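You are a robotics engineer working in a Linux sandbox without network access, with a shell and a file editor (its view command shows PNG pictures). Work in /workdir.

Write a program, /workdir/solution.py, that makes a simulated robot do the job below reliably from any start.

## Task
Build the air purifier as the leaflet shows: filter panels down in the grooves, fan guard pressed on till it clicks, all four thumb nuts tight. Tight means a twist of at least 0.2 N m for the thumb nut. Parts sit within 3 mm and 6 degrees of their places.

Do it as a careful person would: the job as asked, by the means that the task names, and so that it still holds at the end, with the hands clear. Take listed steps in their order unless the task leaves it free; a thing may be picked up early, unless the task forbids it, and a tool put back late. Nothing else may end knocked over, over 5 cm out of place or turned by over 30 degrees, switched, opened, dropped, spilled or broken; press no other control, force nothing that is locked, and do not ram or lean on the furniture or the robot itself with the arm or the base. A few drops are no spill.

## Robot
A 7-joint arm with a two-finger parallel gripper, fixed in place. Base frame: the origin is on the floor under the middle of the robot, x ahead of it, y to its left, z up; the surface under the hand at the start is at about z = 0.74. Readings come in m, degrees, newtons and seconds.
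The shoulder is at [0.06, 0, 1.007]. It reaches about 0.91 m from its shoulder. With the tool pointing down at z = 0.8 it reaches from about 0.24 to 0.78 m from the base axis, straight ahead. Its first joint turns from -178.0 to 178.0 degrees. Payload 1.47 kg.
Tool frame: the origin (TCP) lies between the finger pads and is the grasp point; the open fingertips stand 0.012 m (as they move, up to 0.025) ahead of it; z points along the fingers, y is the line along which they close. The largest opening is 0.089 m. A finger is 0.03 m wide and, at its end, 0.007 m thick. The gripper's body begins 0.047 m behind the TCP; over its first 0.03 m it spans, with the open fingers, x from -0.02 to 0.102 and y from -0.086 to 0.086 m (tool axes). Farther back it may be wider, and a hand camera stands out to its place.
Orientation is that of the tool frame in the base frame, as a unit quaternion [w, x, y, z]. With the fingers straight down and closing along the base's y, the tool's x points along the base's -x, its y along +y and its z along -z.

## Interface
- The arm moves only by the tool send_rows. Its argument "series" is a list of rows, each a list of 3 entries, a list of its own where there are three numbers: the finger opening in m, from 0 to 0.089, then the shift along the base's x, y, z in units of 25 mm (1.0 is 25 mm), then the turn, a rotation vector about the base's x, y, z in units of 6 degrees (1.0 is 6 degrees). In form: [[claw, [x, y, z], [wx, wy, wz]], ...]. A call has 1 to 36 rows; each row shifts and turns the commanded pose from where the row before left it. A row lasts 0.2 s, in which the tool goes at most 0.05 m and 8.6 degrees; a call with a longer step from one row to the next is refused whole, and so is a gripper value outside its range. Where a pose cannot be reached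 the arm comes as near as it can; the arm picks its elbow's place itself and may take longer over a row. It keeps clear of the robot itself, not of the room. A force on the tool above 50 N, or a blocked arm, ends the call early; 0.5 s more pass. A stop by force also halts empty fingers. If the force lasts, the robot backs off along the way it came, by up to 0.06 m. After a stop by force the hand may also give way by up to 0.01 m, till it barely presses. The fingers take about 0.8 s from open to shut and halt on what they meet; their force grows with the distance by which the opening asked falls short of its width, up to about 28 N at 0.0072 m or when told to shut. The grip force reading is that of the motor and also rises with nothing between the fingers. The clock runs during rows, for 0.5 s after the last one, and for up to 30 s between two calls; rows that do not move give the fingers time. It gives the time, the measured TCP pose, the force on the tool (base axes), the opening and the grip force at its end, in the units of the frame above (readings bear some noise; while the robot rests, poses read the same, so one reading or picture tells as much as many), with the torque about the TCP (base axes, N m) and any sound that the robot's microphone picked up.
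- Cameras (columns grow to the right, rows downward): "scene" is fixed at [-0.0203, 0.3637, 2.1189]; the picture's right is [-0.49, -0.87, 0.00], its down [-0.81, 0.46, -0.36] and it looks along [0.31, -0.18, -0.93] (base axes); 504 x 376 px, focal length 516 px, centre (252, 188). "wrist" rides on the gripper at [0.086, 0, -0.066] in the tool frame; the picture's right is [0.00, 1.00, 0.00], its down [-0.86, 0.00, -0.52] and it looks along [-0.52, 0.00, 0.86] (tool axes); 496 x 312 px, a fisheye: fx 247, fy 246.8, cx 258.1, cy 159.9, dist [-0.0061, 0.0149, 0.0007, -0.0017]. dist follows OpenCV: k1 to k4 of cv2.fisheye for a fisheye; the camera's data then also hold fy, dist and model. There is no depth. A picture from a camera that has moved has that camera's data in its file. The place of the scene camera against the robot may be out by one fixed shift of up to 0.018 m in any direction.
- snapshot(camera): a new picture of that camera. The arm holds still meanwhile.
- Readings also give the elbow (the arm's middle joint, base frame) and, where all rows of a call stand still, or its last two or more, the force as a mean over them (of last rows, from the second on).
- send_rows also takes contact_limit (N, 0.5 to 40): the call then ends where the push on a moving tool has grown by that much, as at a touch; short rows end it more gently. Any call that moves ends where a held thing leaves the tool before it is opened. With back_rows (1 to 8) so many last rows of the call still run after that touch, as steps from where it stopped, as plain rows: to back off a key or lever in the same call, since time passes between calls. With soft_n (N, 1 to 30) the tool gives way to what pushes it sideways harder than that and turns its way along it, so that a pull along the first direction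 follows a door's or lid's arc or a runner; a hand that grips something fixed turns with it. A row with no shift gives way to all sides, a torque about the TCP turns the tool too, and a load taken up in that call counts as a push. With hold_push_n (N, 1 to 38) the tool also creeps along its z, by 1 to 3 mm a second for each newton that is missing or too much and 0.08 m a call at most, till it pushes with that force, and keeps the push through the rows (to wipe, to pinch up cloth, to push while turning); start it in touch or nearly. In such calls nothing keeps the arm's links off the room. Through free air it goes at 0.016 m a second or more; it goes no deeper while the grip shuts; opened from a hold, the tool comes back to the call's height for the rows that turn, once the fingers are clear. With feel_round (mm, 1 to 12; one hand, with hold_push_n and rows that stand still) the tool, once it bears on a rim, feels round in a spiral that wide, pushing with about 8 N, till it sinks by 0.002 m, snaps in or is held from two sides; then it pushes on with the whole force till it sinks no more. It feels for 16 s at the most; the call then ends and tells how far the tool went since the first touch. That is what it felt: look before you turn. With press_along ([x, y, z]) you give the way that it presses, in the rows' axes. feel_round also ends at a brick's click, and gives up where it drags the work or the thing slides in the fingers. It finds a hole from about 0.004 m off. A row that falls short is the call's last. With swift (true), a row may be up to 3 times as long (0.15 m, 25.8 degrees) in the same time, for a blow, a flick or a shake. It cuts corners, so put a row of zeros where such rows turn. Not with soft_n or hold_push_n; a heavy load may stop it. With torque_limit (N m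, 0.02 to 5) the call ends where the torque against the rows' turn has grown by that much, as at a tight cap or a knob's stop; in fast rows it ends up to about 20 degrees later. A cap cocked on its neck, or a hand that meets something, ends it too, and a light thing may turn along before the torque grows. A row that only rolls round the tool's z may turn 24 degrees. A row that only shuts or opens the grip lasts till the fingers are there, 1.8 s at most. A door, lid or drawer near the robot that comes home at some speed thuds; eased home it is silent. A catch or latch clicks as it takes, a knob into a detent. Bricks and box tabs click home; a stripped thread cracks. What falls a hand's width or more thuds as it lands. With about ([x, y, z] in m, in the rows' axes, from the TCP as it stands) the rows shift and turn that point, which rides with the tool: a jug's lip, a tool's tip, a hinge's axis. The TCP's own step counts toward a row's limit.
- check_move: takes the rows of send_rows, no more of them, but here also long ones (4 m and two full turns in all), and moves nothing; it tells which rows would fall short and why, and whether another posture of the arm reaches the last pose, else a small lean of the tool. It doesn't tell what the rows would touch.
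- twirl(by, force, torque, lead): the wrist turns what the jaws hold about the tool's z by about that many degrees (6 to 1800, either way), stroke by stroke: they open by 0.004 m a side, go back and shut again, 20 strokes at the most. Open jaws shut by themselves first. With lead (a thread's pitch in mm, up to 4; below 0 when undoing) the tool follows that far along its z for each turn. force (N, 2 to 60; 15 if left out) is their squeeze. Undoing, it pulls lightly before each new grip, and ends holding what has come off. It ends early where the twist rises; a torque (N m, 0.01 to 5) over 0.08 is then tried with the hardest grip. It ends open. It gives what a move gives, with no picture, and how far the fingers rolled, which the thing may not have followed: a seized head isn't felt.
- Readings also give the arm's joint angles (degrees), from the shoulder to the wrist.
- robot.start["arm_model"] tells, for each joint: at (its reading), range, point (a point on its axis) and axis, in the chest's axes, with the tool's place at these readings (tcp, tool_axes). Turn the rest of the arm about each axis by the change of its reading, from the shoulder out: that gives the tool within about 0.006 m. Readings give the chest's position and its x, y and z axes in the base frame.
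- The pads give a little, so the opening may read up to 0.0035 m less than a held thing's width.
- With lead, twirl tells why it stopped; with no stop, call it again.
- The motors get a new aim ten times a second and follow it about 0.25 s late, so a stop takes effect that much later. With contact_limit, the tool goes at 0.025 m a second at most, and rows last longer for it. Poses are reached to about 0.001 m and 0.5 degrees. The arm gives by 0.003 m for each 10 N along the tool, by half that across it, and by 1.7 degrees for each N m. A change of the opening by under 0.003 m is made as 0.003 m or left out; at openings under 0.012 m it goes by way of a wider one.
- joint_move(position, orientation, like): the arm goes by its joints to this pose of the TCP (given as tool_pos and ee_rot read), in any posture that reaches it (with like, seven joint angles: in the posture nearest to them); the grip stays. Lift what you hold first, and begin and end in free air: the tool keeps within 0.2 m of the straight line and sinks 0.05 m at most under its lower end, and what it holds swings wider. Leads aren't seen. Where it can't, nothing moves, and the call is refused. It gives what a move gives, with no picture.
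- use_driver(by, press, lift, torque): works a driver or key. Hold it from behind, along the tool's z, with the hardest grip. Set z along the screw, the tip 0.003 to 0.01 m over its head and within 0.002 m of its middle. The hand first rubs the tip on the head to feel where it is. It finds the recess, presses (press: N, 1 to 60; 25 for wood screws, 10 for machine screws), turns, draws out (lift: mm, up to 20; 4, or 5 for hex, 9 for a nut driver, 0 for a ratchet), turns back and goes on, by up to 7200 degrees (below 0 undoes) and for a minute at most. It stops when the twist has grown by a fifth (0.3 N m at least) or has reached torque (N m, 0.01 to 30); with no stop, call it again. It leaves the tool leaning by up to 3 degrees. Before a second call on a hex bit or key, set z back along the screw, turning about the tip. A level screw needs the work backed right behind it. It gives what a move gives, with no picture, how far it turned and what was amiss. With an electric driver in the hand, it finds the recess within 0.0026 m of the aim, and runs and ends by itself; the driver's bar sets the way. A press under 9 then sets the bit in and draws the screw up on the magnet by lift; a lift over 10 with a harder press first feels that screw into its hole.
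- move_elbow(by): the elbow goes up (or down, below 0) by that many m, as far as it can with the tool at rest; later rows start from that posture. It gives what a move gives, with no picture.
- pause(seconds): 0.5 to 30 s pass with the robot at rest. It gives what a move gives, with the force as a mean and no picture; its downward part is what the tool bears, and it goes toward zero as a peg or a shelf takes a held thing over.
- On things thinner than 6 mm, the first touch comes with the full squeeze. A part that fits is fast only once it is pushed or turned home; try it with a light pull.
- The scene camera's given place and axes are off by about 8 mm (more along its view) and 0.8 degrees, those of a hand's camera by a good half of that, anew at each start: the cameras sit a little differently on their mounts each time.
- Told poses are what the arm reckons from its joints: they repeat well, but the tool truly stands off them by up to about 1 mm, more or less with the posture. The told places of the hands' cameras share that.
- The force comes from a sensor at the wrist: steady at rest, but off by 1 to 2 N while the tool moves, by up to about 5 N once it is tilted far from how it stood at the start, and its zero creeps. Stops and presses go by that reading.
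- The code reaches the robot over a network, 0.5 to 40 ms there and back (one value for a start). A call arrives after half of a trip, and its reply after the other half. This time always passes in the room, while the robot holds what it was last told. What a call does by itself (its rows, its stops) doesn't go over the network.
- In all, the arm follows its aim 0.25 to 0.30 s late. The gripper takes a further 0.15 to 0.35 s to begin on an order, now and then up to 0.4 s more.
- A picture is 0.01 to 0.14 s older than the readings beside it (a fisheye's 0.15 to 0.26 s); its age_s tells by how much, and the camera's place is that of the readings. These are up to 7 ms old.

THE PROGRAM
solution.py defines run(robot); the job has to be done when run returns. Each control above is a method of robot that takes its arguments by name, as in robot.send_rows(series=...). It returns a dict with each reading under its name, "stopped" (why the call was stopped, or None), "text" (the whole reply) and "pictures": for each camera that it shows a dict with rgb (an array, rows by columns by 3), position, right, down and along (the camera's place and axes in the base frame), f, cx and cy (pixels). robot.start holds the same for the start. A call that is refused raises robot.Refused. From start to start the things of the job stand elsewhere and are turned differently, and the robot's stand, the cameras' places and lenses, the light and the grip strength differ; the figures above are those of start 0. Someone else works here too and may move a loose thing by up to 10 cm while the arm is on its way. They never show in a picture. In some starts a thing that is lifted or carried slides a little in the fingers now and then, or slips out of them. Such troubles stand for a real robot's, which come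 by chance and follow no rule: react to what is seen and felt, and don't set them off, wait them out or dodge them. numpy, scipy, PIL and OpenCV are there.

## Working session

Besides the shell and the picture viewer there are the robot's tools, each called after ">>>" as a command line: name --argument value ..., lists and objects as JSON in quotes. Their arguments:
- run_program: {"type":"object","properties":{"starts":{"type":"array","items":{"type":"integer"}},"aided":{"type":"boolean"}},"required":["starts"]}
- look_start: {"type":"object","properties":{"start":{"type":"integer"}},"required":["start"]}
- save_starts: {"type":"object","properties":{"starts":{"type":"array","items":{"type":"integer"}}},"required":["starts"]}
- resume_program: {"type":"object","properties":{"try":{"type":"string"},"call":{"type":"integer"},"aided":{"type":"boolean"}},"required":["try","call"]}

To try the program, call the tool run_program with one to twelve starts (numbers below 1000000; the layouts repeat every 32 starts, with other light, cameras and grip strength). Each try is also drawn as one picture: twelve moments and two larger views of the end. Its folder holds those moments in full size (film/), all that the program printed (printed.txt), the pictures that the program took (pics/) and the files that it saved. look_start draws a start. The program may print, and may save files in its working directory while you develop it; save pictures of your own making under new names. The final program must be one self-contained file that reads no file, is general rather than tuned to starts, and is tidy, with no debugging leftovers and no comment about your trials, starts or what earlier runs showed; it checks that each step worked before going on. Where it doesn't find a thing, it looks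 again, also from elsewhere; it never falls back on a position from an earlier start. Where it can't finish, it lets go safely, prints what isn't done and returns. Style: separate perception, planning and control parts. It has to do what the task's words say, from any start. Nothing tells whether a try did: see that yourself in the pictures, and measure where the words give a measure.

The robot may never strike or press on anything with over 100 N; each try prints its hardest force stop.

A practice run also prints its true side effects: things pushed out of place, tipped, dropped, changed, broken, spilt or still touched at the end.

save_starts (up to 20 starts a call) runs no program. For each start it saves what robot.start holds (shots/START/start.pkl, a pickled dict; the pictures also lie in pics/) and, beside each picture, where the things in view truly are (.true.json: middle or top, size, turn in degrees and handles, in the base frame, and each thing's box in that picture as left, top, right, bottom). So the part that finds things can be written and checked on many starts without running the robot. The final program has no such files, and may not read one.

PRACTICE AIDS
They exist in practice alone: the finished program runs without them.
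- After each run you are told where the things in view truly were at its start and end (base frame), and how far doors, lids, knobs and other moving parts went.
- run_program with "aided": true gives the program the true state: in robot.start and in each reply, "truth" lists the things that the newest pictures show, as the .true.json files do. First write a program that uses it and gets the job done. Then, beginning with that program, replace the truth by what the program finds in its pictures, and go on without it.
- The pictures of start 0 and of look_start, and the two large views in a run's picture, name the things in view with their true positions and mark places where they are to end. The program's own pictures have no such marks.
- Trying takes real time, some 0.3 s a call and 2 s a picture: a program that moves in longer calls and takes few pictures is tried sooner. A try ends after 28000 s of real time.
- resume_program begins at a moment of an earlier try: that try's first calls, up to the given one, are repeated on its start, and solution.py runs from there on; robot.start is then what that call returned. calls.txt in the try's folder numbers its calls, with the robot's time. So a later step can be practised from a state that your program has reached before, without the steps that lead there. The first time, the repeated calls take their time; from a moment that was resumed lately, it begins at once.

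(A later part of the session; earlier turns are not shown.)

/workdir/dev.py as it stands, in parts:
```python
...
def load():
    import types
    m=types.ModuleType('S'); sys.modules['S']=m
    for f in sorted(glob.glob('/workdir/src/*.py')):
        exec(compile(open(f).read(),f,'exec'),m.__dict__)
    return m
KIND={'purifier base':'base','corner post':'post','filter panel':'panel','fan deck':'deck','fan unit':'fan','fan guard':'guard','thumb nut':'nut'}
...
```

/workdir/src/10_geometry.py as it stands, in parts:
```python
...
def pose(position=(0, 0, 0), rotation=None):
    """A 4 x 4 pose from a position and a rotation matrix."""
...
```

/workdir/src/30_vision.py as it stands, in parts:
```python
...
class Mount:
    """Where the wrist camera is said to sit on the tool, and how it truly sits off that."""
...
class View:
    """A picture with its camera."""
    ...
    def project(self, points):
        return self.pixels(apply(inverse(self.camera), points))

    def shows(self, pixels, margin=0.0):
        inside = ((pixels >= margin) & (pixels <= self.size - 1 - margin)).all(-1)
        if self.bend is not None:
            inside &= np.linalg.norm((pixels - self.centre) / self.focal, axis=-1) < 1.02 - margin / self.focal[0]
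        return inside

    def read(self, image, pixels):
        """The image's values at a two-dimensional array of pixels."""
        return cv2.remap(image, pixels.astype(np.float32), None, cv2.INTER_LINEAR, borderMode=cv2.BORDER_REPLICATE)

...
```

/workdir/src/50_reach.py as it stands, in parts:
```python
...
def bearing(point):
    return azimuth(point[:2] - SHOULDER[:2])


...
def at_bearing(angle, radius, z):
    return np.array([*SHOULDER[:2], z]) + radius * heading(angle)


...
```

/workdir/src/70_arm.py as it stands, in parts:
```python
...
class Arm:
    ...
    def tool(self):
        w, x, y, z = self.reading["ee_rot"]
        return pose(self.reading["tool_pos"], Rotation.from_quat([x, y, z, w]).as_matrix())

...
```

>>> run_program --starts '[0,1,2,3,4,6,8,10,13,15]' --aided true

```text
start 0: the program ran to its end; ended at 32 s after 24 calls; force stops 0; side effects: none; picture: runs/006_start0/film.png
truly, at the start (base frame, m): purifier base middle [0.487, 0.154, 0.807], turned -38.0 degrees; corner post middle [0.445, 0.524, 0.785], turned -14.0 degrees; corner post middle [0.287, 0.484, 0.785], turned 28.0 degrees; corner post middle [0.331, 0.291, 0.785], turned -116.0 degrees; corner post middle [0.323, 0.384, 0.785], turned 175.0 degrees; filter panel middle [0.385, 0.398, 0.794], turned -85.0 degrees; filter panel middle [0.444, 0.403, 0.794], turned -85.0 degrees; filter panel middle [0.504, 0.409, 0.794], turned -85.0 degrees; filter panel middle [0.564, 0.415, 0.794], turned -85.0 degrees; fan deck middle [0.527, -0.08, 0.755], turned -88.0 degrees; fan unit middle [0.334, -0.064, 0.756], turned -102.0 degrees; fan guard middle [0.379, -0.255, 0.766], turned 118.0 degrees; thumb nut middle [0.54, -0.213, 0.748],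 turned -178.0 degrees; thumb nut middle [0.468, -0.408, 0.748], turned -112.0 degrees; thumb nut middle [0.49, -0.232, 0.748], turned -61.0 degrees; thumb nut middle [0.671, -0.304, 0.748], turned 95.0 degrees
truly, at the end (base frame, m): purifier base middle [0.487, 0.154, 0.807], turned -38.0 degrees; corner post middle [0.445, 0.524, 0.785], turned -14.0 degrees; corner post middle [0.287, 0.484, 0.785], turned 28.0 degrees; corner post middle [0.331, 0.291, 0.785], turned -116.0 degrees; corner post middle [0.323, 0.384, 0.785], turned 175.0 degrees; filter panel middle [0.385, 0.398, 0.794], turned -85.0 degrees; filter panel middle [0.444, 0.403, 0.794], turned -85.0 degrees; filter panel middle [0.504, 0.409, 0.794], turned -85.0 degrees; filter panel middle [0.564, 0.415, 0.794], turned -85.0 degrees; fan deck middle [0.527, -0.08, 0.755], turned -88.0 degrees; fan unit middle [0.334, -0.064, 0.756], turned -102.0 degrees; thumb nut middle [0.54, -0.213, 0.748], turned -178.0 degrees; thumb nut middle [0.468, -0.408, 0.748], turned -112.0 degrees; thumb nut middle [0.49, -0.232, 0.748], turned -61.0 degrees; thumb nut middle [0.671, -0.304, 0.748], turned 95.0 degrees; leaflet middle [0.74, 0.241, 0.873], turned -92.0 degrees
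[19.1, -3.5, 0.6, 118.6, 0.2, 64.7, 134.8] -134.97317202305027 [ 0.1 -0.1  0.2]

start 1: the program ran to its end; ended at 31 s after 24 calls; force stops 0; side effects: none; picture: runs/006_start1/film.png
truly, at the start (base frame, m): purifier base middle [0.508, 0.08, 0.807], turned 98.0 degrees; corner post middle [0.319, 0.155, 0.785], turned 122.0 degrees; corner post middle [0.738, 0.352, 0.785], turned 138.0 degrees; corner post middle [0.383, 0.541, 0.785], turned 52.0 degrees; corner post middle [0.451, 0.482, 0.785], turned -85.0 degrees; filter panel middle [0.401, 0.375, 0.794], turned -122.0 degrees; filter panel middle [0.452, 0.344, 0.794], turned -122.0 degrees; filter panel middle [0.503, 0.312, 0.794], turned -122.0 degrees; filter panel middle [0.554, 0.28, 0.794], turned -122.0 degrees; fan deck middle [0.544, -0.135, 0.755], turned -87.0 degrees; fan unit middle [0.377, -0.079, 0.756], turned -90.0 degrees; fan guard middle [0.34, -0.22, 0.766], turned -117.0 degrees; thumb nut middle [0.6, -0.317, 0.748], turned 97.0 degrees; thumb nut middle [0.525, -0.27, 0.748], turned -73.0 degrees; thumb nut middle [0.543, -0.332, 0.748], turned -148.0 degrees; thumb nut middle [0.399, -0.365, 0.748], turned 176.0 degrees
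truly, at the end (base frame, m): purifier base middle [0.508, 0.08, 0.807], turned 98.0 degrees; corner post middle [0.319, 0.155, 0.785], turned 122.0 degrees; corner post middle [0.738, 0.352, 0.785], turned 138.0 degrees; corner post middle [0.383, 0.541, 0.785], turned 52.0 degrees; corner post middle [0.451, 0.482, 0.785], turned -85.0 degrees; filter panel middle [0.401, 0.375, 0.794], turned -122.0 degrees; filter panel middle [0.452, 0.344, 0.794], turned -122.0 degrees; filter panel middle [0.503, 0.312, 0.794], turned -122.0 degrees; filter panel middle [0.554, 0.28, 0.794], turned -122.0 degrees; fan deck middle [0.544, -0.135, 0.755], turned -87.0 degrees; fan unit middle [0.377, -0.079, 0.756], turned -90.0 degrees; fan guard middle [0.34, -0.22, 0.766], turned -117.0 degrees; thumb nut middle [0.6, -0.317, 0.748], turned 97.0 degrees; thumb nut middle [0.525, -0.27, 0.748], turned -73.0 degrees; thumb nut middle [0.543, -0.332, 0.748], turned -148.0 degrees; thumb nut middle [0.399, -0.365, 0.748], turned 176.0 degrees
[-5.8, -3.4, 15.6, 118.5, 0.7, 64.7, -135.7] 135.06772276313404 [ 0.  -0.2  0.1]

start 2: the program ran to its end; ended at 30 s after 22 calls; force stops 0; side effects: none; picture: runs/006_start2/film.png
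truly, at the start (base frame, m): purifier base middle [0.392, 0.393, 0.807], turned 25.0 degrees; corner post middle [0.037, 0.685, 0.785], turned 39.0 degrees; corner post middle [0.298, 0.726, 0.785], turned -70.0 degrees; corner post middle [0.163, 0.675, 0.785], turned -87.0 degrees; corner post middle [0.088, 0.627, 0.785], turned -41.0 degrees; filter panel middle [0.177, 0.488, 0.794], turned -54.0 degrees; filter panel middle [0.226, 0.523, 0.794], turned -54.0 degrees; filter panel middle [0.274, 0.558, 0.794], turned -54.0 degrees; filter panel middle [0.323, 0.594, 0.794], turned -54.0 degrees; fan deck middle [0.638, 0.291, 0.755], turned -45.0 degrees; fan unit middle [0.472, 0.21, 0.756], turned 118.0 degrees; fan guard middle [0.57, 0.111, 0.766], turned -59.0 degrees; thumb nut middle [0.803, 0.241, 0.748], turned -80.0 degrees; thumb nut middle [0.593, -0.001, 0.748], turned 125.0 degrees; thumb nut middle [0.49, 0.524, 0.748], turned -126.0 degrees; thumb nut middle [0.64, 0.04, 0.748], turned 12.0 degrees
truly, at the end (base frame, m): purifier base middle [0.392, 0.393, 0.807], turned 25.0 degrees; corner post middle [0.037, 0.685, 0.785], turned 39.0 degrees; corner post middle [0.298, 0.726, 0.785], turned -70.0 degrees; corner post middle [0.163, 0.675, 0.785], turned -87.0 degrees; corner post middle [0.088, 0.627, 0.785], turned -41.0 degrees; filter panel middle [0.177, 0.488, 0.794], turned -54.0 degrees; filter panel middle [0.226, 0.523, 0.794], turned -54.0 degrees; filter panel middle [0.274, 0.558, 0.794], turned -54.0 degrees; filter panel middle [0.323, 0.594, 0.794], turned -54.0 degrees; fan deck middle [0.638, 0.291, 0.755], turned -45.0 degrees; fan unit middle [0.472, 0.21, 0.756], turned 118.0 degrees; fan guard middle [0.57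, 0.111, 0.766], turned -59.0 degrees; thumb nut middle [0.803, 0.241, 0.748], turned -80.0 degrees; thumb nut middle [0.593, -0.001, 0.748], turned 125.0 degrees; thumb nut middle [0.49, 0.524, 0.748], turned -126.0 degrees; thumb nut middle [0.64, 0.04, 0.748], turned 12.0 degrees
[115.5, 61.5, -101.8, 100.2, 59.7, 95.2, 95.9] -134.92959448509563 [-0.2 -0.1  0.2]

start 3: the program ran to its end; ended at 31 s after 24 calls; force stops 0; side effects: none; picture: runs/006_start3/film.png
truly, at the start (base frame, m): purifier base middle [0.369, 0.086, 0.807], turned 89.0 degrees; corner post middle [0.328, 0.348, 0.785], turned -61.0 degrees; corner post middle [0.716, 0.355, 0.785], turned 74.0 degrees; corner post middle [0.537, 0.398, 0.785], turned 73.0 degrees; corner post middle [0.62, 0.41, 0.785], turned 96.0 degrees; filter panel middle [0.42, 0.283, 0.794], turned -96.0 degrees; filter panel middle [0.479, 0.276, 0.794], turned -96.0 degrees; filter panel middle [0.539, 0.27, 0.794], turned -96.0 degrees; filter panel middle [0.599, 0.263, 0.794], turned -96.0 degrees; fan deck middle [0.526, -0.132, 0.755], turned -58.0 degrees; fan unit middle [0.549, 0.114, 0.756], turned -57.0 degrees; fan guard middle [0.323, -0.216, 0.766], turned 10.0 degrees; thumb nut middle [0.463, -0.467, 0.748], turned -143.0 degrees; thumb nut middle [0.333, -0.396, 0.748], turned 93.0 degrees; thumb nut middle [0.528, -0.478, 0.748], turned -7.0 degrees; thumb nut middle [0.509, -0.376, 0.748], turned -108.0 degrees
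truly, at the end (base frame, m): purifier base middle [0.369, 0.086, 0.807], turned 89.0 degrees; corner post middle [0.328, 0.348, 0.785], turned -61.0 degrees; corner post middle [0.716, 0.355, 0.785], turned 74.0 degrees; corner post middle [0.537, 0.398, 0.785], turned 73.0 degrees; corner post middle [0.62, 0.41, 0.785], turned 96.0 degrees; filter panel middle [0.42, 0.283, 0.794], turned -96.0 degrees; filter panel middle [0.479, 0.276, 0.794], turned -96.0 degrees; filter panel middle [0.539, 0.27, 0.794], turned -96.0 degrees; filter panel middle [0.599, 0.263, 0.794], turned -96.0 degrees; fan deck middle [0.526, -0.132, 0.755], turned -58.0 degrees; fan unit middle [0.549, 0.114, 0.756], turned -57.0 degrees; fan guard middle [0.323, -0.216, 0.766], turned 10.0 degrees; thumb nut middle [0.463, -0.467, 0.748], turned -143.0 degrees; thumb nut middle [0.333, -0.396, 0.748], turned 93.0 degrees; thumb nut middle [0.528, -0.478, 0.748], turned -7.0 degrees; thumb nut middle [0.509, -0.376, 0.748], turned -108.0 degrees
[-21.7, -35.8, 31.3, 142.0, 18.7, 70.5, 117.7] -135.05365366389134 [-0.   0.1 -0. ]

start 4: the program ran to its end; ended at 33 s after 24 calls; force stops 0; side effects: none; picture: runs/006_start4/film.png
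truly, at the start (base frame, m): purifier base middle [0.456, 0.021, 0.807], turned -91.0 degrees; corner post middle [0.443, 0.368, 0.785], turned -116.0 degrees; corner post middle [0.257, 0.349, 0.785], turned -179.0 degrees; corner post middle [0.563, 0.435, 0.785], turned 39.0 degrees; corner post middle [0.244, 0.244, 0.785], turned -69.0 degrees; filter panel middle [0.343, 0.219, 0.794], turned -98.0 degrees; filter panel middle [0.402, 0.211, 0.794], turned -98.0 degrees; filter panel middle [0.462, 0.202, 0.794], turned -98.0 degrees; filter panel middle [0.521, 0.194, 0.794], turned -98.0 degrees; fan deck middle [0.488, -0.211, 0.755], turned -95.0 degrees; fan unit middle [0.277, -0.068, 0.756], turned -9.0 degrees; fan guard middle [0.33, -0.396, 0.766], turned -178.0 degrees; thumb nut middle [0.682, -0.34, 0.748], turned -72.0 degrees; thumb nut middle [0.298, -0.278, 0.748], turned -125.0 degrees; thumb nut middle [0.634, -0.374, 0.748], turned -6.0 degrees; thumb nut middle [0.497, -0.34, 0.748], turned 94.0 degrees
truly, at the end (base frame, m): purifier base middle [0.456, 0.021, 0.807], turned -91.0 degrees; corner post middle [0.443, 0.368, 0.785], turned -116.0 degrees; corner post middle [0.257, 0.349, 0.785], turned -179.0 degrees; corner post middle [0.563, 0.435, 0.785], turned 39.0 degrees; corner post middle [0.244, 0.244, 0.785], turned -69.0 degrees; filter panel middle [0.343, 0.219, 0.794], turned -98.0 degrees; filter panel middle [0.402, 0.211, 0.794], turned -98.0 degrees; filter panel middle [0.462, 0.202, 0.794], turned -98.0 degrees; filter panel middle [0.521, 0.194, 0.794], turned -98.0 degrees; fan deck middle [0.488, -0.211, 0.755], turned -95.0 degrees; fan unit middle [0.277, -0.068, 0.756], turned -9.0 degrees; fan guard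 middle [0.33, -0.396, 0.766], turned -178.0 degrees; thumb nut middle [0.682, -0.34, 0.748], turned -72.0 degrees; thumb nut middle [0.298, -0.278, 0.748], turned -125.0 degrees; thumb nut middle [0.634, -0.374, 0.748], turned -6.0 degrees; thumb nut middle [0.497, -0.34, 0.748], turned 94.0 degrees
[37.2, -17.1, -31.2, 129.7, -9.6, 65.3, 143.1] -134.95124334250775 [-0.2  0.2  0.1]

start 6: the program ran to its end; ended at 29 s after 22 calls; force stops 0; side effects: none; picture: runs/006_start6/film.png
truly, at the start (base frame, m): purifier base middle [0.275, 0.343, 0.807], turned -127.0 degrees; corner post middle [-0.054, 0.626, 0.785], turned -172.0 degrees; corner post middle [0.174, 0.679, 0.785], turned 134.0 degrees; corner post middle [0.024, 0.543, 0.785], turned -135.0 degrees; corner post middle [0.087, 0.694, 0.785], turned 48.0 degrees; filter panel middle [0.127, 0.451, 0.794], turned -40.0 degrees; filter panel middle [0.166, 0.497, 0.794], turned -40.0 degrees; filter panel middle [0.205, 0.543, 0.794], turned -40.0 degrees; filter panel middle [0.244, 0.588, 0.794], turned -40.0 degrees; fan deck middle [0.553, 0.302, 0.755], turned -43.0 degrees; fan unit middle [0.44, 0.193, 0.756], turned -133.0 degrees; fan guard middle [0.575, 0.08, 0.766], turned -41.0 degrees; thumb nut middle [0.667, 0.164, 0.748], turned 143.0 degrees; thumb nut middle [0.408, 0.087, 0.748], turned 178.0 degrees; thumb nut middle [0.803, 0.339, 0.748], turned 135.0 degrees; thumb nut middle [0.786, 0.062, 0.748], turned -61.0 degrees
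truly, at the end (base frame, m): purifier base middle [0.275, 0.343, 0.807], turned -127.0 degrees; corner post middle [-0.054, 0.626, 0.785], turned -172.0 degrees; corner post middle [0.174, 0.679, 0.785], turned 134.0 degrees; corner post middle [0.024, 0.543, 0.785], turned -135.0 degrees; corner post middle [0.087, 0.694, 0.785], turned 48.0 degrees; filter panel middle [0.127, 0.451, 0.794], turned -40.0 degrees; filter panel middle [0.166, 0.497, 0.794], turned -40.0 degrees; filter panel middle [0.205, 0.543, 0.794], turned -40.0 degrees; filter panel middle [0.244, 0.588, 0.794], turned -40.0 degrees; fan deck middle [0.553, 0.302, 0.755], turned -43.0 degrees; fan unit middle [0.44, 0.193, 0.756], turned -133.0 degrees; fan guard middle [0.575, 0.08, 0.766], turned -41.0 degrees; thumb nut middle [0.667, 0.164, 0.748], turned 143.0 degrees; thumb nut middle [0.408, 0.087, 0.748], turned 178.0 degrees; thumb nut middle [0.803, 0.339, 0.748], turned 135.0 degrees; thumb nut middle [0.786, 0.062, 0.748], turned -61.0 degrees
[28.5, -14.5, 27.2, 128.2, 7.2, 64.9, 129.0] -135.03548127646496 [ 0.   0.1 -0.2]

start 8: the program ran to its end; ended at 30 s after 22 calls; force stops 0; side effects: none; picture: runs/006_start8/film.png
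truly, at the start (base frame, m): purifier base middle [0.28, 0.518, 0.807], turned 113.0 degrees; corner post middle [-0.041, 0.641, 0.785], turned -179.0 degrees; corner post middle [0.017, 0.713, 0.785], turned -85.0 degrees; corner post middle [-0.004, 0.508, 0.785], turned -173.0 degrees; corner post middle [0.127, 0.823, 0.785], turned -178.0 degrees; filter panel middle [0.049, 0.565, 0.794], turned -45.0 degrees; filter panel middle [0.091, 0.607, 0.794], turned -45.0 degrees; filter panel middle [0.133, 0.65, 0.794], turned -45.0 degrees; filter panel middle [0.176, 0.692, 0.794], turned -45.0 degrees; fan deck middle [0.555, 0.281, 0.755], turned -139.0 degrees; fan unit middle [0.213, 0.33, 0.756], turned 64.0 degrees; fan guard middle [0.337, 0.163, 0.766], turned 6.0 degrees; thumb nut middle [0.624, 0.159, 0.748], turned 78.0 degrees; thumb nut middle [0.686, 0.116, 0.748], turned -108.0 degrees; thumb nut middle [0.628, 0.479, 0.748], turned 54.0 degrees; thumb nut middle [0.524, 0.047, 0.748], turned -59.0 degrees
truly, at the end (base frame, m): purifier base middle [0.28, 0.518, 0.807], turned 113.0 degrees; corner post middle [-0.041, 0.641, 0.785], turned -179.0 degrees; corner post middle [0.017, 0.713, 0.785], turned -85.0 degrees; corner post middle [-0.004, 0.508, 0.785], turned -173.0 degrees; corner post middle [0.127, 0.823, 0.785], turned -178.0 degrees; filter panel middle [0.049, 0.565, 0.794], turned -45.0 degrees; filter panel middle [0.091, 0.607, 0.794], turned -45.0 degrees; filter panel middle [0.133, 0.65, 0.794], turned -45.0 degrees; filter panel middle [0.176, 0.692, 0.794], turned -45.0 degrees; fan deck middle [0.555, 0.281, 0.755], turned -139.0 degrees; fan unit middle [0.213, 0.33, 0.756], turned 64.0 degrees; fan guard middle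 [0.337, 0.163, 0.766], turned 6.0 degrees; thumb nut middle [0.624, 0.159, 0.748], turned 78.0 degrees; thumb nut middle [0.686, 0.116, 0.748], turned -108.0 degrees; thumb nut middle [0.628, 0.479, 0.748], turned 54.0 degrees; thumb nut middle [0.524, 0.047, 0.748], turned -59.0 degrees
[82.9, 18.5, -18.9, 92.2, 6.4, 70.5, 130.7] -134.939261330349 [-0.  -0.   0.1]

start 10: the program ran to its end; ended at 28 s after 22 calls; force stops 0; side effects: none; picture: runs/006_start10/film.png
truly, at the start (base frame, m): purifier base middle [0.409, 0.222, 0.807], turned -116.0 degrees; corner post middle [0.39, 0.578, 0.785], turned -31.0 degrees; corner post middle [0.656, 0.386, 0.785], turned 95.0 degrees; corner post middle [0.616, 0.533, 0.785], turned -42.0 degrees; corner post middle [0.641, 0.625, 0.785], turned 68.0 degrees; filter panel middle [0.384, 0.415, 0.794], turned -90.0 degrees; filter panel middle [0.444, 0.415, 0.794], turned -90.0 degrees; filter panel middle [0.504, 0.415, 0.794], turned -90.0 degrees; filter panel middle [0.564, 0.415, 0.794], turned -90.0 degrees; fan deck middle [0.527, -0.031, 0.755], turned -84.0 degrees; fan unit middle [0.357, 0.006, 0.756], turned 49.0 degrees; fan guard middle [0.342, -0.229, 0.766], turned 0.0 degrees; thumb nut middle [0.614, -0.16, 0.748], turned 8.0 degrees; thumb nut middle [0.322, -0.115, 0.748], turned 100.0 degrees; thumb nut middle [0.622, 0.129, 0.748], turned 5.0 degrees; thumb nut middle [0.622, -0.303, 0.748], turned -21.0 degrees
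truly, at the end (base frame, m): purifier base middle [0.409, 0.222, 0.807], turned -116.0 degrees; corner post middle [0.39, 0.578, 0.785], turned -31.0 degrees; corner post middle [0.656, 0.386, 0.785], turned 95.0 degrees; corner post middle [0.616, 0.533, 0.785], turned -42.0 degrees; corner post middle [0.641, 0.625, 0.785], turned 68.0 degrees; filter panel middle [0.384, 0.415, 0.794], turned -90.0 degrees; filter panel middle [0.444, 0.415, 0.794], turned -90.0 degrees; filter panel middle [0.504, 0.415, 0.794], turned -90.0 degrees; filter panel middle [0.564, 0.415, 0.794], turned -90.0 degrees; fan deck middle [0.527, -0.031, 0.755], turned -84.0 degrees; fan unit middle [0.357, 0.006, 0.756], turned 49.0 degrees; fan guard middle [0.342, -0.229, 0.766], turned 0.0 degrees; thumb nut middle [0.614, -0.16, 0.748], turned 8.0 degrees; thumb nut middle [0.322, -0.115, 0.748], turned 100.0 degrees; thumb nut middle [0.622, 0.129, 0.748], turned 5.0 degrees; thumb nut middle [0.622, -0.303, 0.748], turned -21.0 degrees
[18.5, -11.5, 13.0, 126.8, 3.0, 64.3, 132.4] -134.92872784462838 [ 0.1 -0.1  0.1]

start 13: the program ran to its end; ended at 28 s after 22 calls; force stops 0; side effects: none; picture: runs/006_start13/film.png
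truly, at the start (base frame, m): purifier base middle [0.479, 0.199, 0.807], turned 54.0 degrees; corner post middle [0.349, 0.446, 0.785], turned -109.0 degrees; corner post middle [0.409, 0.578, 0.785], turned 157.0 degrees; corner post middle [0.429, 0.652, 0.785], turned 56.0 degrees; corner post middle [0.648, 0.233, 0.785], turned -157.0 degrees; filter panel middle [0.434, 0.439, 0.794], turned -102.0 degrees; filter panel middle [0.493, 0.427, 0.794], turned -102.0 degrees; filter panel middle [0.552, 0.415, 0.794], turned -102.0 degrees; filter panel middle [0.611, 0.403, 0.794], turned -102.0 degrees; fan deck middle [0.625, -0.041, 0.755], turned -81.0 degrees; fan unit middle [0.398, -0.013, 0.756], turned -159.0 degrees; fan guard middle [0.41, -0.155, 0.766], turned -157.0 degrees; thumb nut middle [0.65, -0.235, 0.748], turned -97.0 degrees; thumb nut middle [0.363, -0.266, 0.748], turned -120.0 degrees; thumb nut middle [0.591, -0.268, 0.748], turned 91.0 degrees; thumb nut middle [0.578, -0.185, 0.748], turned -153.0 degrees
truly, at the end (base frame, m): purifier base middle [0.479, 0.199, 0.807], turned 54.0 degrees; corner post middle [0.349, 0.446, 0.785], turned -109.0 degrees; corner post middle [0.409, 0.578, 0.785], turned 157.0 degrees; corner post middle [0.429, 0.652, 0.785], turned 56.0 degrees; corner post middle [0.648, 0.233, 0.785], turned -157.0 degrees; filter panel middle [0.434, 0.439, 0.794], turned -102.0 degrees; filter panel middle [0.493, 0.427, 0.794], turned -102.0 degrees; filter panel middle [0.552, 0.415, 0.794], turned -102.0 degrees; filter panel middle [0.611, 0.403, 0.794], turned -102.0 degrees; fan deck middle [0.625, -0.041, 0.755], turned -81.0 degrees; fan unit middle [0.398, -0.013, 0.756], turned -159.0 degrees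; fan guard middle [0.41, -0.155, 0.766], turned -157.0 degrees; thumb nut middle [0.65, -0.235, 0.748], turned -97.0 degrees; thumb nut middle [0.363, -0.266, 0.748], turned -120.0 degrees; thumb nut middle [0.591, -0.268, 0.748], turned 91.0 degrees; thumb nut middle [0.578, -0.185, 0.748], turned -153.0 degrees
[27.0, -1.4, -1.4, 116.3, -0.1, 65.3, 135.3] -135.07358827036717 [-0.2  0.6  0.2]

start 15: the program ran to its end; ended at 31 s after 24 calls; force stops 0; side effects: none; picture: runs/006_start15/film.png
truly, at the start (base frame, m): purifier base middle [0.341, 0.035, 0.807], turned 118.0 degrees; corner post middle [0.455, 0.357, 0.785], turned -42.0 degrees; corner post middle [0.265, 0.373, 0.785], turned -174.0 degrees; corner post middle [0.567, 0.371, 0.785], turned -147.0 degrees; corner post middle [0.509, 0.204, 0.785], turned -107.0 degrees; filter panel middle [0.265, 0.25, 0.794], turned -88.0 degrees; filter panel middle [0.325, 0.252, 0.794], turned -88.0 degrees; filter panel middle [0.385, 0.254, 0.794], turned -88.0 degrees; filter panel middle [0.445, 0.256, 0.794], turned -88.0 degrees; fan deck middle [0.476, -0.185, 0.755], turned -85.0 degrees; fan unit middle [0.542, 0.043, 0.756], turned -72.0 degrees; fan guard middle [0.286, -0.292, 0.766], turned 88.0 degrees; thumb nut middle [0.437, -0.416, 0.748], turned -5.0 degrees; thumb nut middle [0.454, -0.354, 0.748], turned -75.0 degrees; thumb nut middle [0.305, -0.153, 0.748], turned 101.0 degrees; thumb nut middle [0.712, -0.212, 0.748], turned 19.0 degrees
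truly, at the end (base frame, m): purifier base middle [0.341, 0.035, 0.807], turned 118.0 degrees; corner post middle [0.455, 0.357, 0.785], turned -42.0 degrees; corner post middle [0.265, 0.373, 0.785], turned -174.0 degrees; corner post middle [0.567, 0.371, 0.785], turned -147.0 degrees; corner post middle [0.509, 0.204, 0.785], turned -107.0 degrees; filter panel middle [0.265, 0.25, 0.794], turned -88.0 degrees; filter panel middle [0.325, 0.252, 0.794], turned -88.0 degrees; filter panel middle [0.385, 0.254, 0.794], turned -88.0 degrees; filter panel middle [0.445, 0.256, 0.794], turned -88.0 degrees; fan deck middle [0.476, -0.185, 0.755], turned -85.0 degrees; fan unit middle [0.542, 0.043, 0.756], turned -72.0 degrees; fan guard middle [0.286, -0.292, 0.766], turned 88.0 degrees; thumb nut middle [0.437, -0.416, 0.748], turned -5.0 degrees; thumb nut middle [0.454, -0.354, 0.748], turned -75.0 degrees; thumb nut middle [0.305, -0.153, 0.748], turned 101.0 degrees; thumb nut middle [0.712, -0.212, 0.748], turned 19.0 degrees
[-18.2, -41.4, 20.7, 147.8, 14.2, 72.3, 121.1] -135.01213976699384 [-0.   0.  -0.1]
```

```bash
cd /workdir; ls runs
```

```text
002_start9
003_start9
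004_start9
005_start9
006_start0
006_start1
006_start10
006_start13
006_start15
006_start2
006_start3
006_start4
006_start6
006_start8
```

```bash
cd /workdir
cat > leaf.py <<'EOF'
from dev import *
from scipy.optimize import least_squares
S=load()
L=pickle.load(open('runs/003_start9/log.pkl','rb'))
a=np.arcsin(0.5171)
mount=S.Mount(S.pose([0.0865,0,-0.0666],np.column_stack([[0,1,0],[-np.cos(a),0,-np.sin(a)],[-np.sin(a),0,np.cos(a)]])))
mount.error=pickle.load(open('tmp/m2.pkl','rb'))[0]
V=[S.View(r['pictures']['wrist'],mount,0.089) for r in L[:4]]
def px(x,y): return np.array([495-(x%992+.5)/2+.5,311-(y%624+.5)/2+.5])
obs={'bl':[(1,163,406),(2,1267,486),(3,75,1082),(0,1233,906)],'br':[(1,713,402),(2,1811,455),(3,590,1104),(0,1644,897)],'tr':[(2,1856,68),(3,602,639)]}
for k,o in obs.items():
    r=least_squares(lambda p:np.concatenate([V[i].project(p)-px(x,y) for i,x,y in o]),[0.7,0,0.8]); print(k,r.x.round(4),np.abs(r.fun).max().round(2))
for n in (0,1,2,3,4,6,8,10,13,15):
    G=pickle.load(open(f'runs/006_start{n}/log.pkl','rb')); m=S.Mount(G['mount'])
    out=[]
    for e in G['log'][1:6:2]:
        v=S.View(e['pic'],m,0.089); b=S.bearing(v.tool[:3,3])
        P=np.array([[S.at_bearing(b+d,r,0.74) for d in range(-30,31,2)] for r in np.arange(0.3,0.7,0.01)]); q=v.project(P); c=v.read(v.log,q)[v.shows(q)]
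        out.append('%s lum %s'%(np.percentile(c[:,0]-c[:,2],[10,30,50,70,90]).round(2),np.percentile(np.exp(c.mean(1))-12,[10,50,90]).round()))
    print(n,*out)
print([ (t['name'],t) for t in G['log'][3]['truth'] if t['name'] not in KIND])
EOF
python3 leaf.py
```

```text
bl [0.6805 0.3181 0.7479] 1.15
br [ 0.6907 -0.1014  0.7438] 1.16
tr [ 0.838  -0.0973  1.0054] 0.17
0 [-0.1   0.1   0.27  0.33  0.37] lum [ 41.  90. 127.] [0.06 0.1  0.26 0.32 0.35] lum [102. 142. 196.] [0.   0.18 0.22 0.25 0.29] lum [106. 193. 221.]
1 [-0.08  0.03  0.23  0.26  0.29] lum [ 46. 108. 149.] [-0.    0.03  0.22  0.27  0.31] lum [ 63. 101. 145.] [-0.03  0.21  0.25  0.26  0.32] lum [ 45.  95. 127.]
2 [-0.01  0.12  0.15  0.19  0.28] lum [ 57.  94. 176.] [0.02 0.08 0.25 0.3  0.34] lum [ 69. 114. 166.] [-0.12  0.09  0.22  0.3   0.36] lum [ 44.  94. 140.]
3 [-0.18  0.04  0.23  0.26  0.33] lum [ 43. 110. 158.] [-0.    0.05  0.15  0.26  0.3 ] lum [ 97. 157. 227.] [-0.02  0.1   0.14  0.16  0.26] lum [104. 228. 247.]
4 [0.01 0.19 0.22 0.24 0.26] lum [ 86. 164. 174.] [0.   0.04 0.07 0.24 0.26] lum [116. 160. 211.] [-0.03  0.04  0.25  0.29  0.34] lum [ 63. 117. 195.]
6 [-0.15  0.06  0.24  0.3   0.34] lum [ 49. 115. 168.] [0.02 0.08 0.22 0.29 0.33] lum [ 97. 140. 207.] [-0.    0.14  0.17  0.2   0.28] lum [ 75. 176. 216.]
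8 [-0.05  0.02  0.21  0.31  0.35] lum [ 52. 147. 254.] [0.   0.21 0.3  0.33 0.35] lum [111. 188. 251.] [0.04 0.14 0.25 0.29 0.32] lum [ 87. 147. 191.]
10 [-0.    0.08  0.29  0.34  0.38] lum [ 50. 131. 165.] [0.01 0.12 0.22 0.26 0.34] lum [104. 164. 209.] [-0.03  0.15  0.19  0.21  0.24] lum [ 88. 181. 200.]
13 [0.1  0.22 0.39 0.46 0.51] lum [ 44. 126. 176.] [0.21 0.39 0.47 0.5  0.53] lum [ 56. 122. 155.] [0.23 0.36 0.42 0.45 0.48] lum [ 42. 105. 138.]
15 [-0.19  0.18  0.23  0.26  0.33] lum [ 61. 145. 201.] [-0.01  0.03  0.21  0.24  0.26] lum [ 99. 174. 222.] [-0.03  0.13  0.16  0.18  0.22] lum [126. 184. 233.]
[]
```

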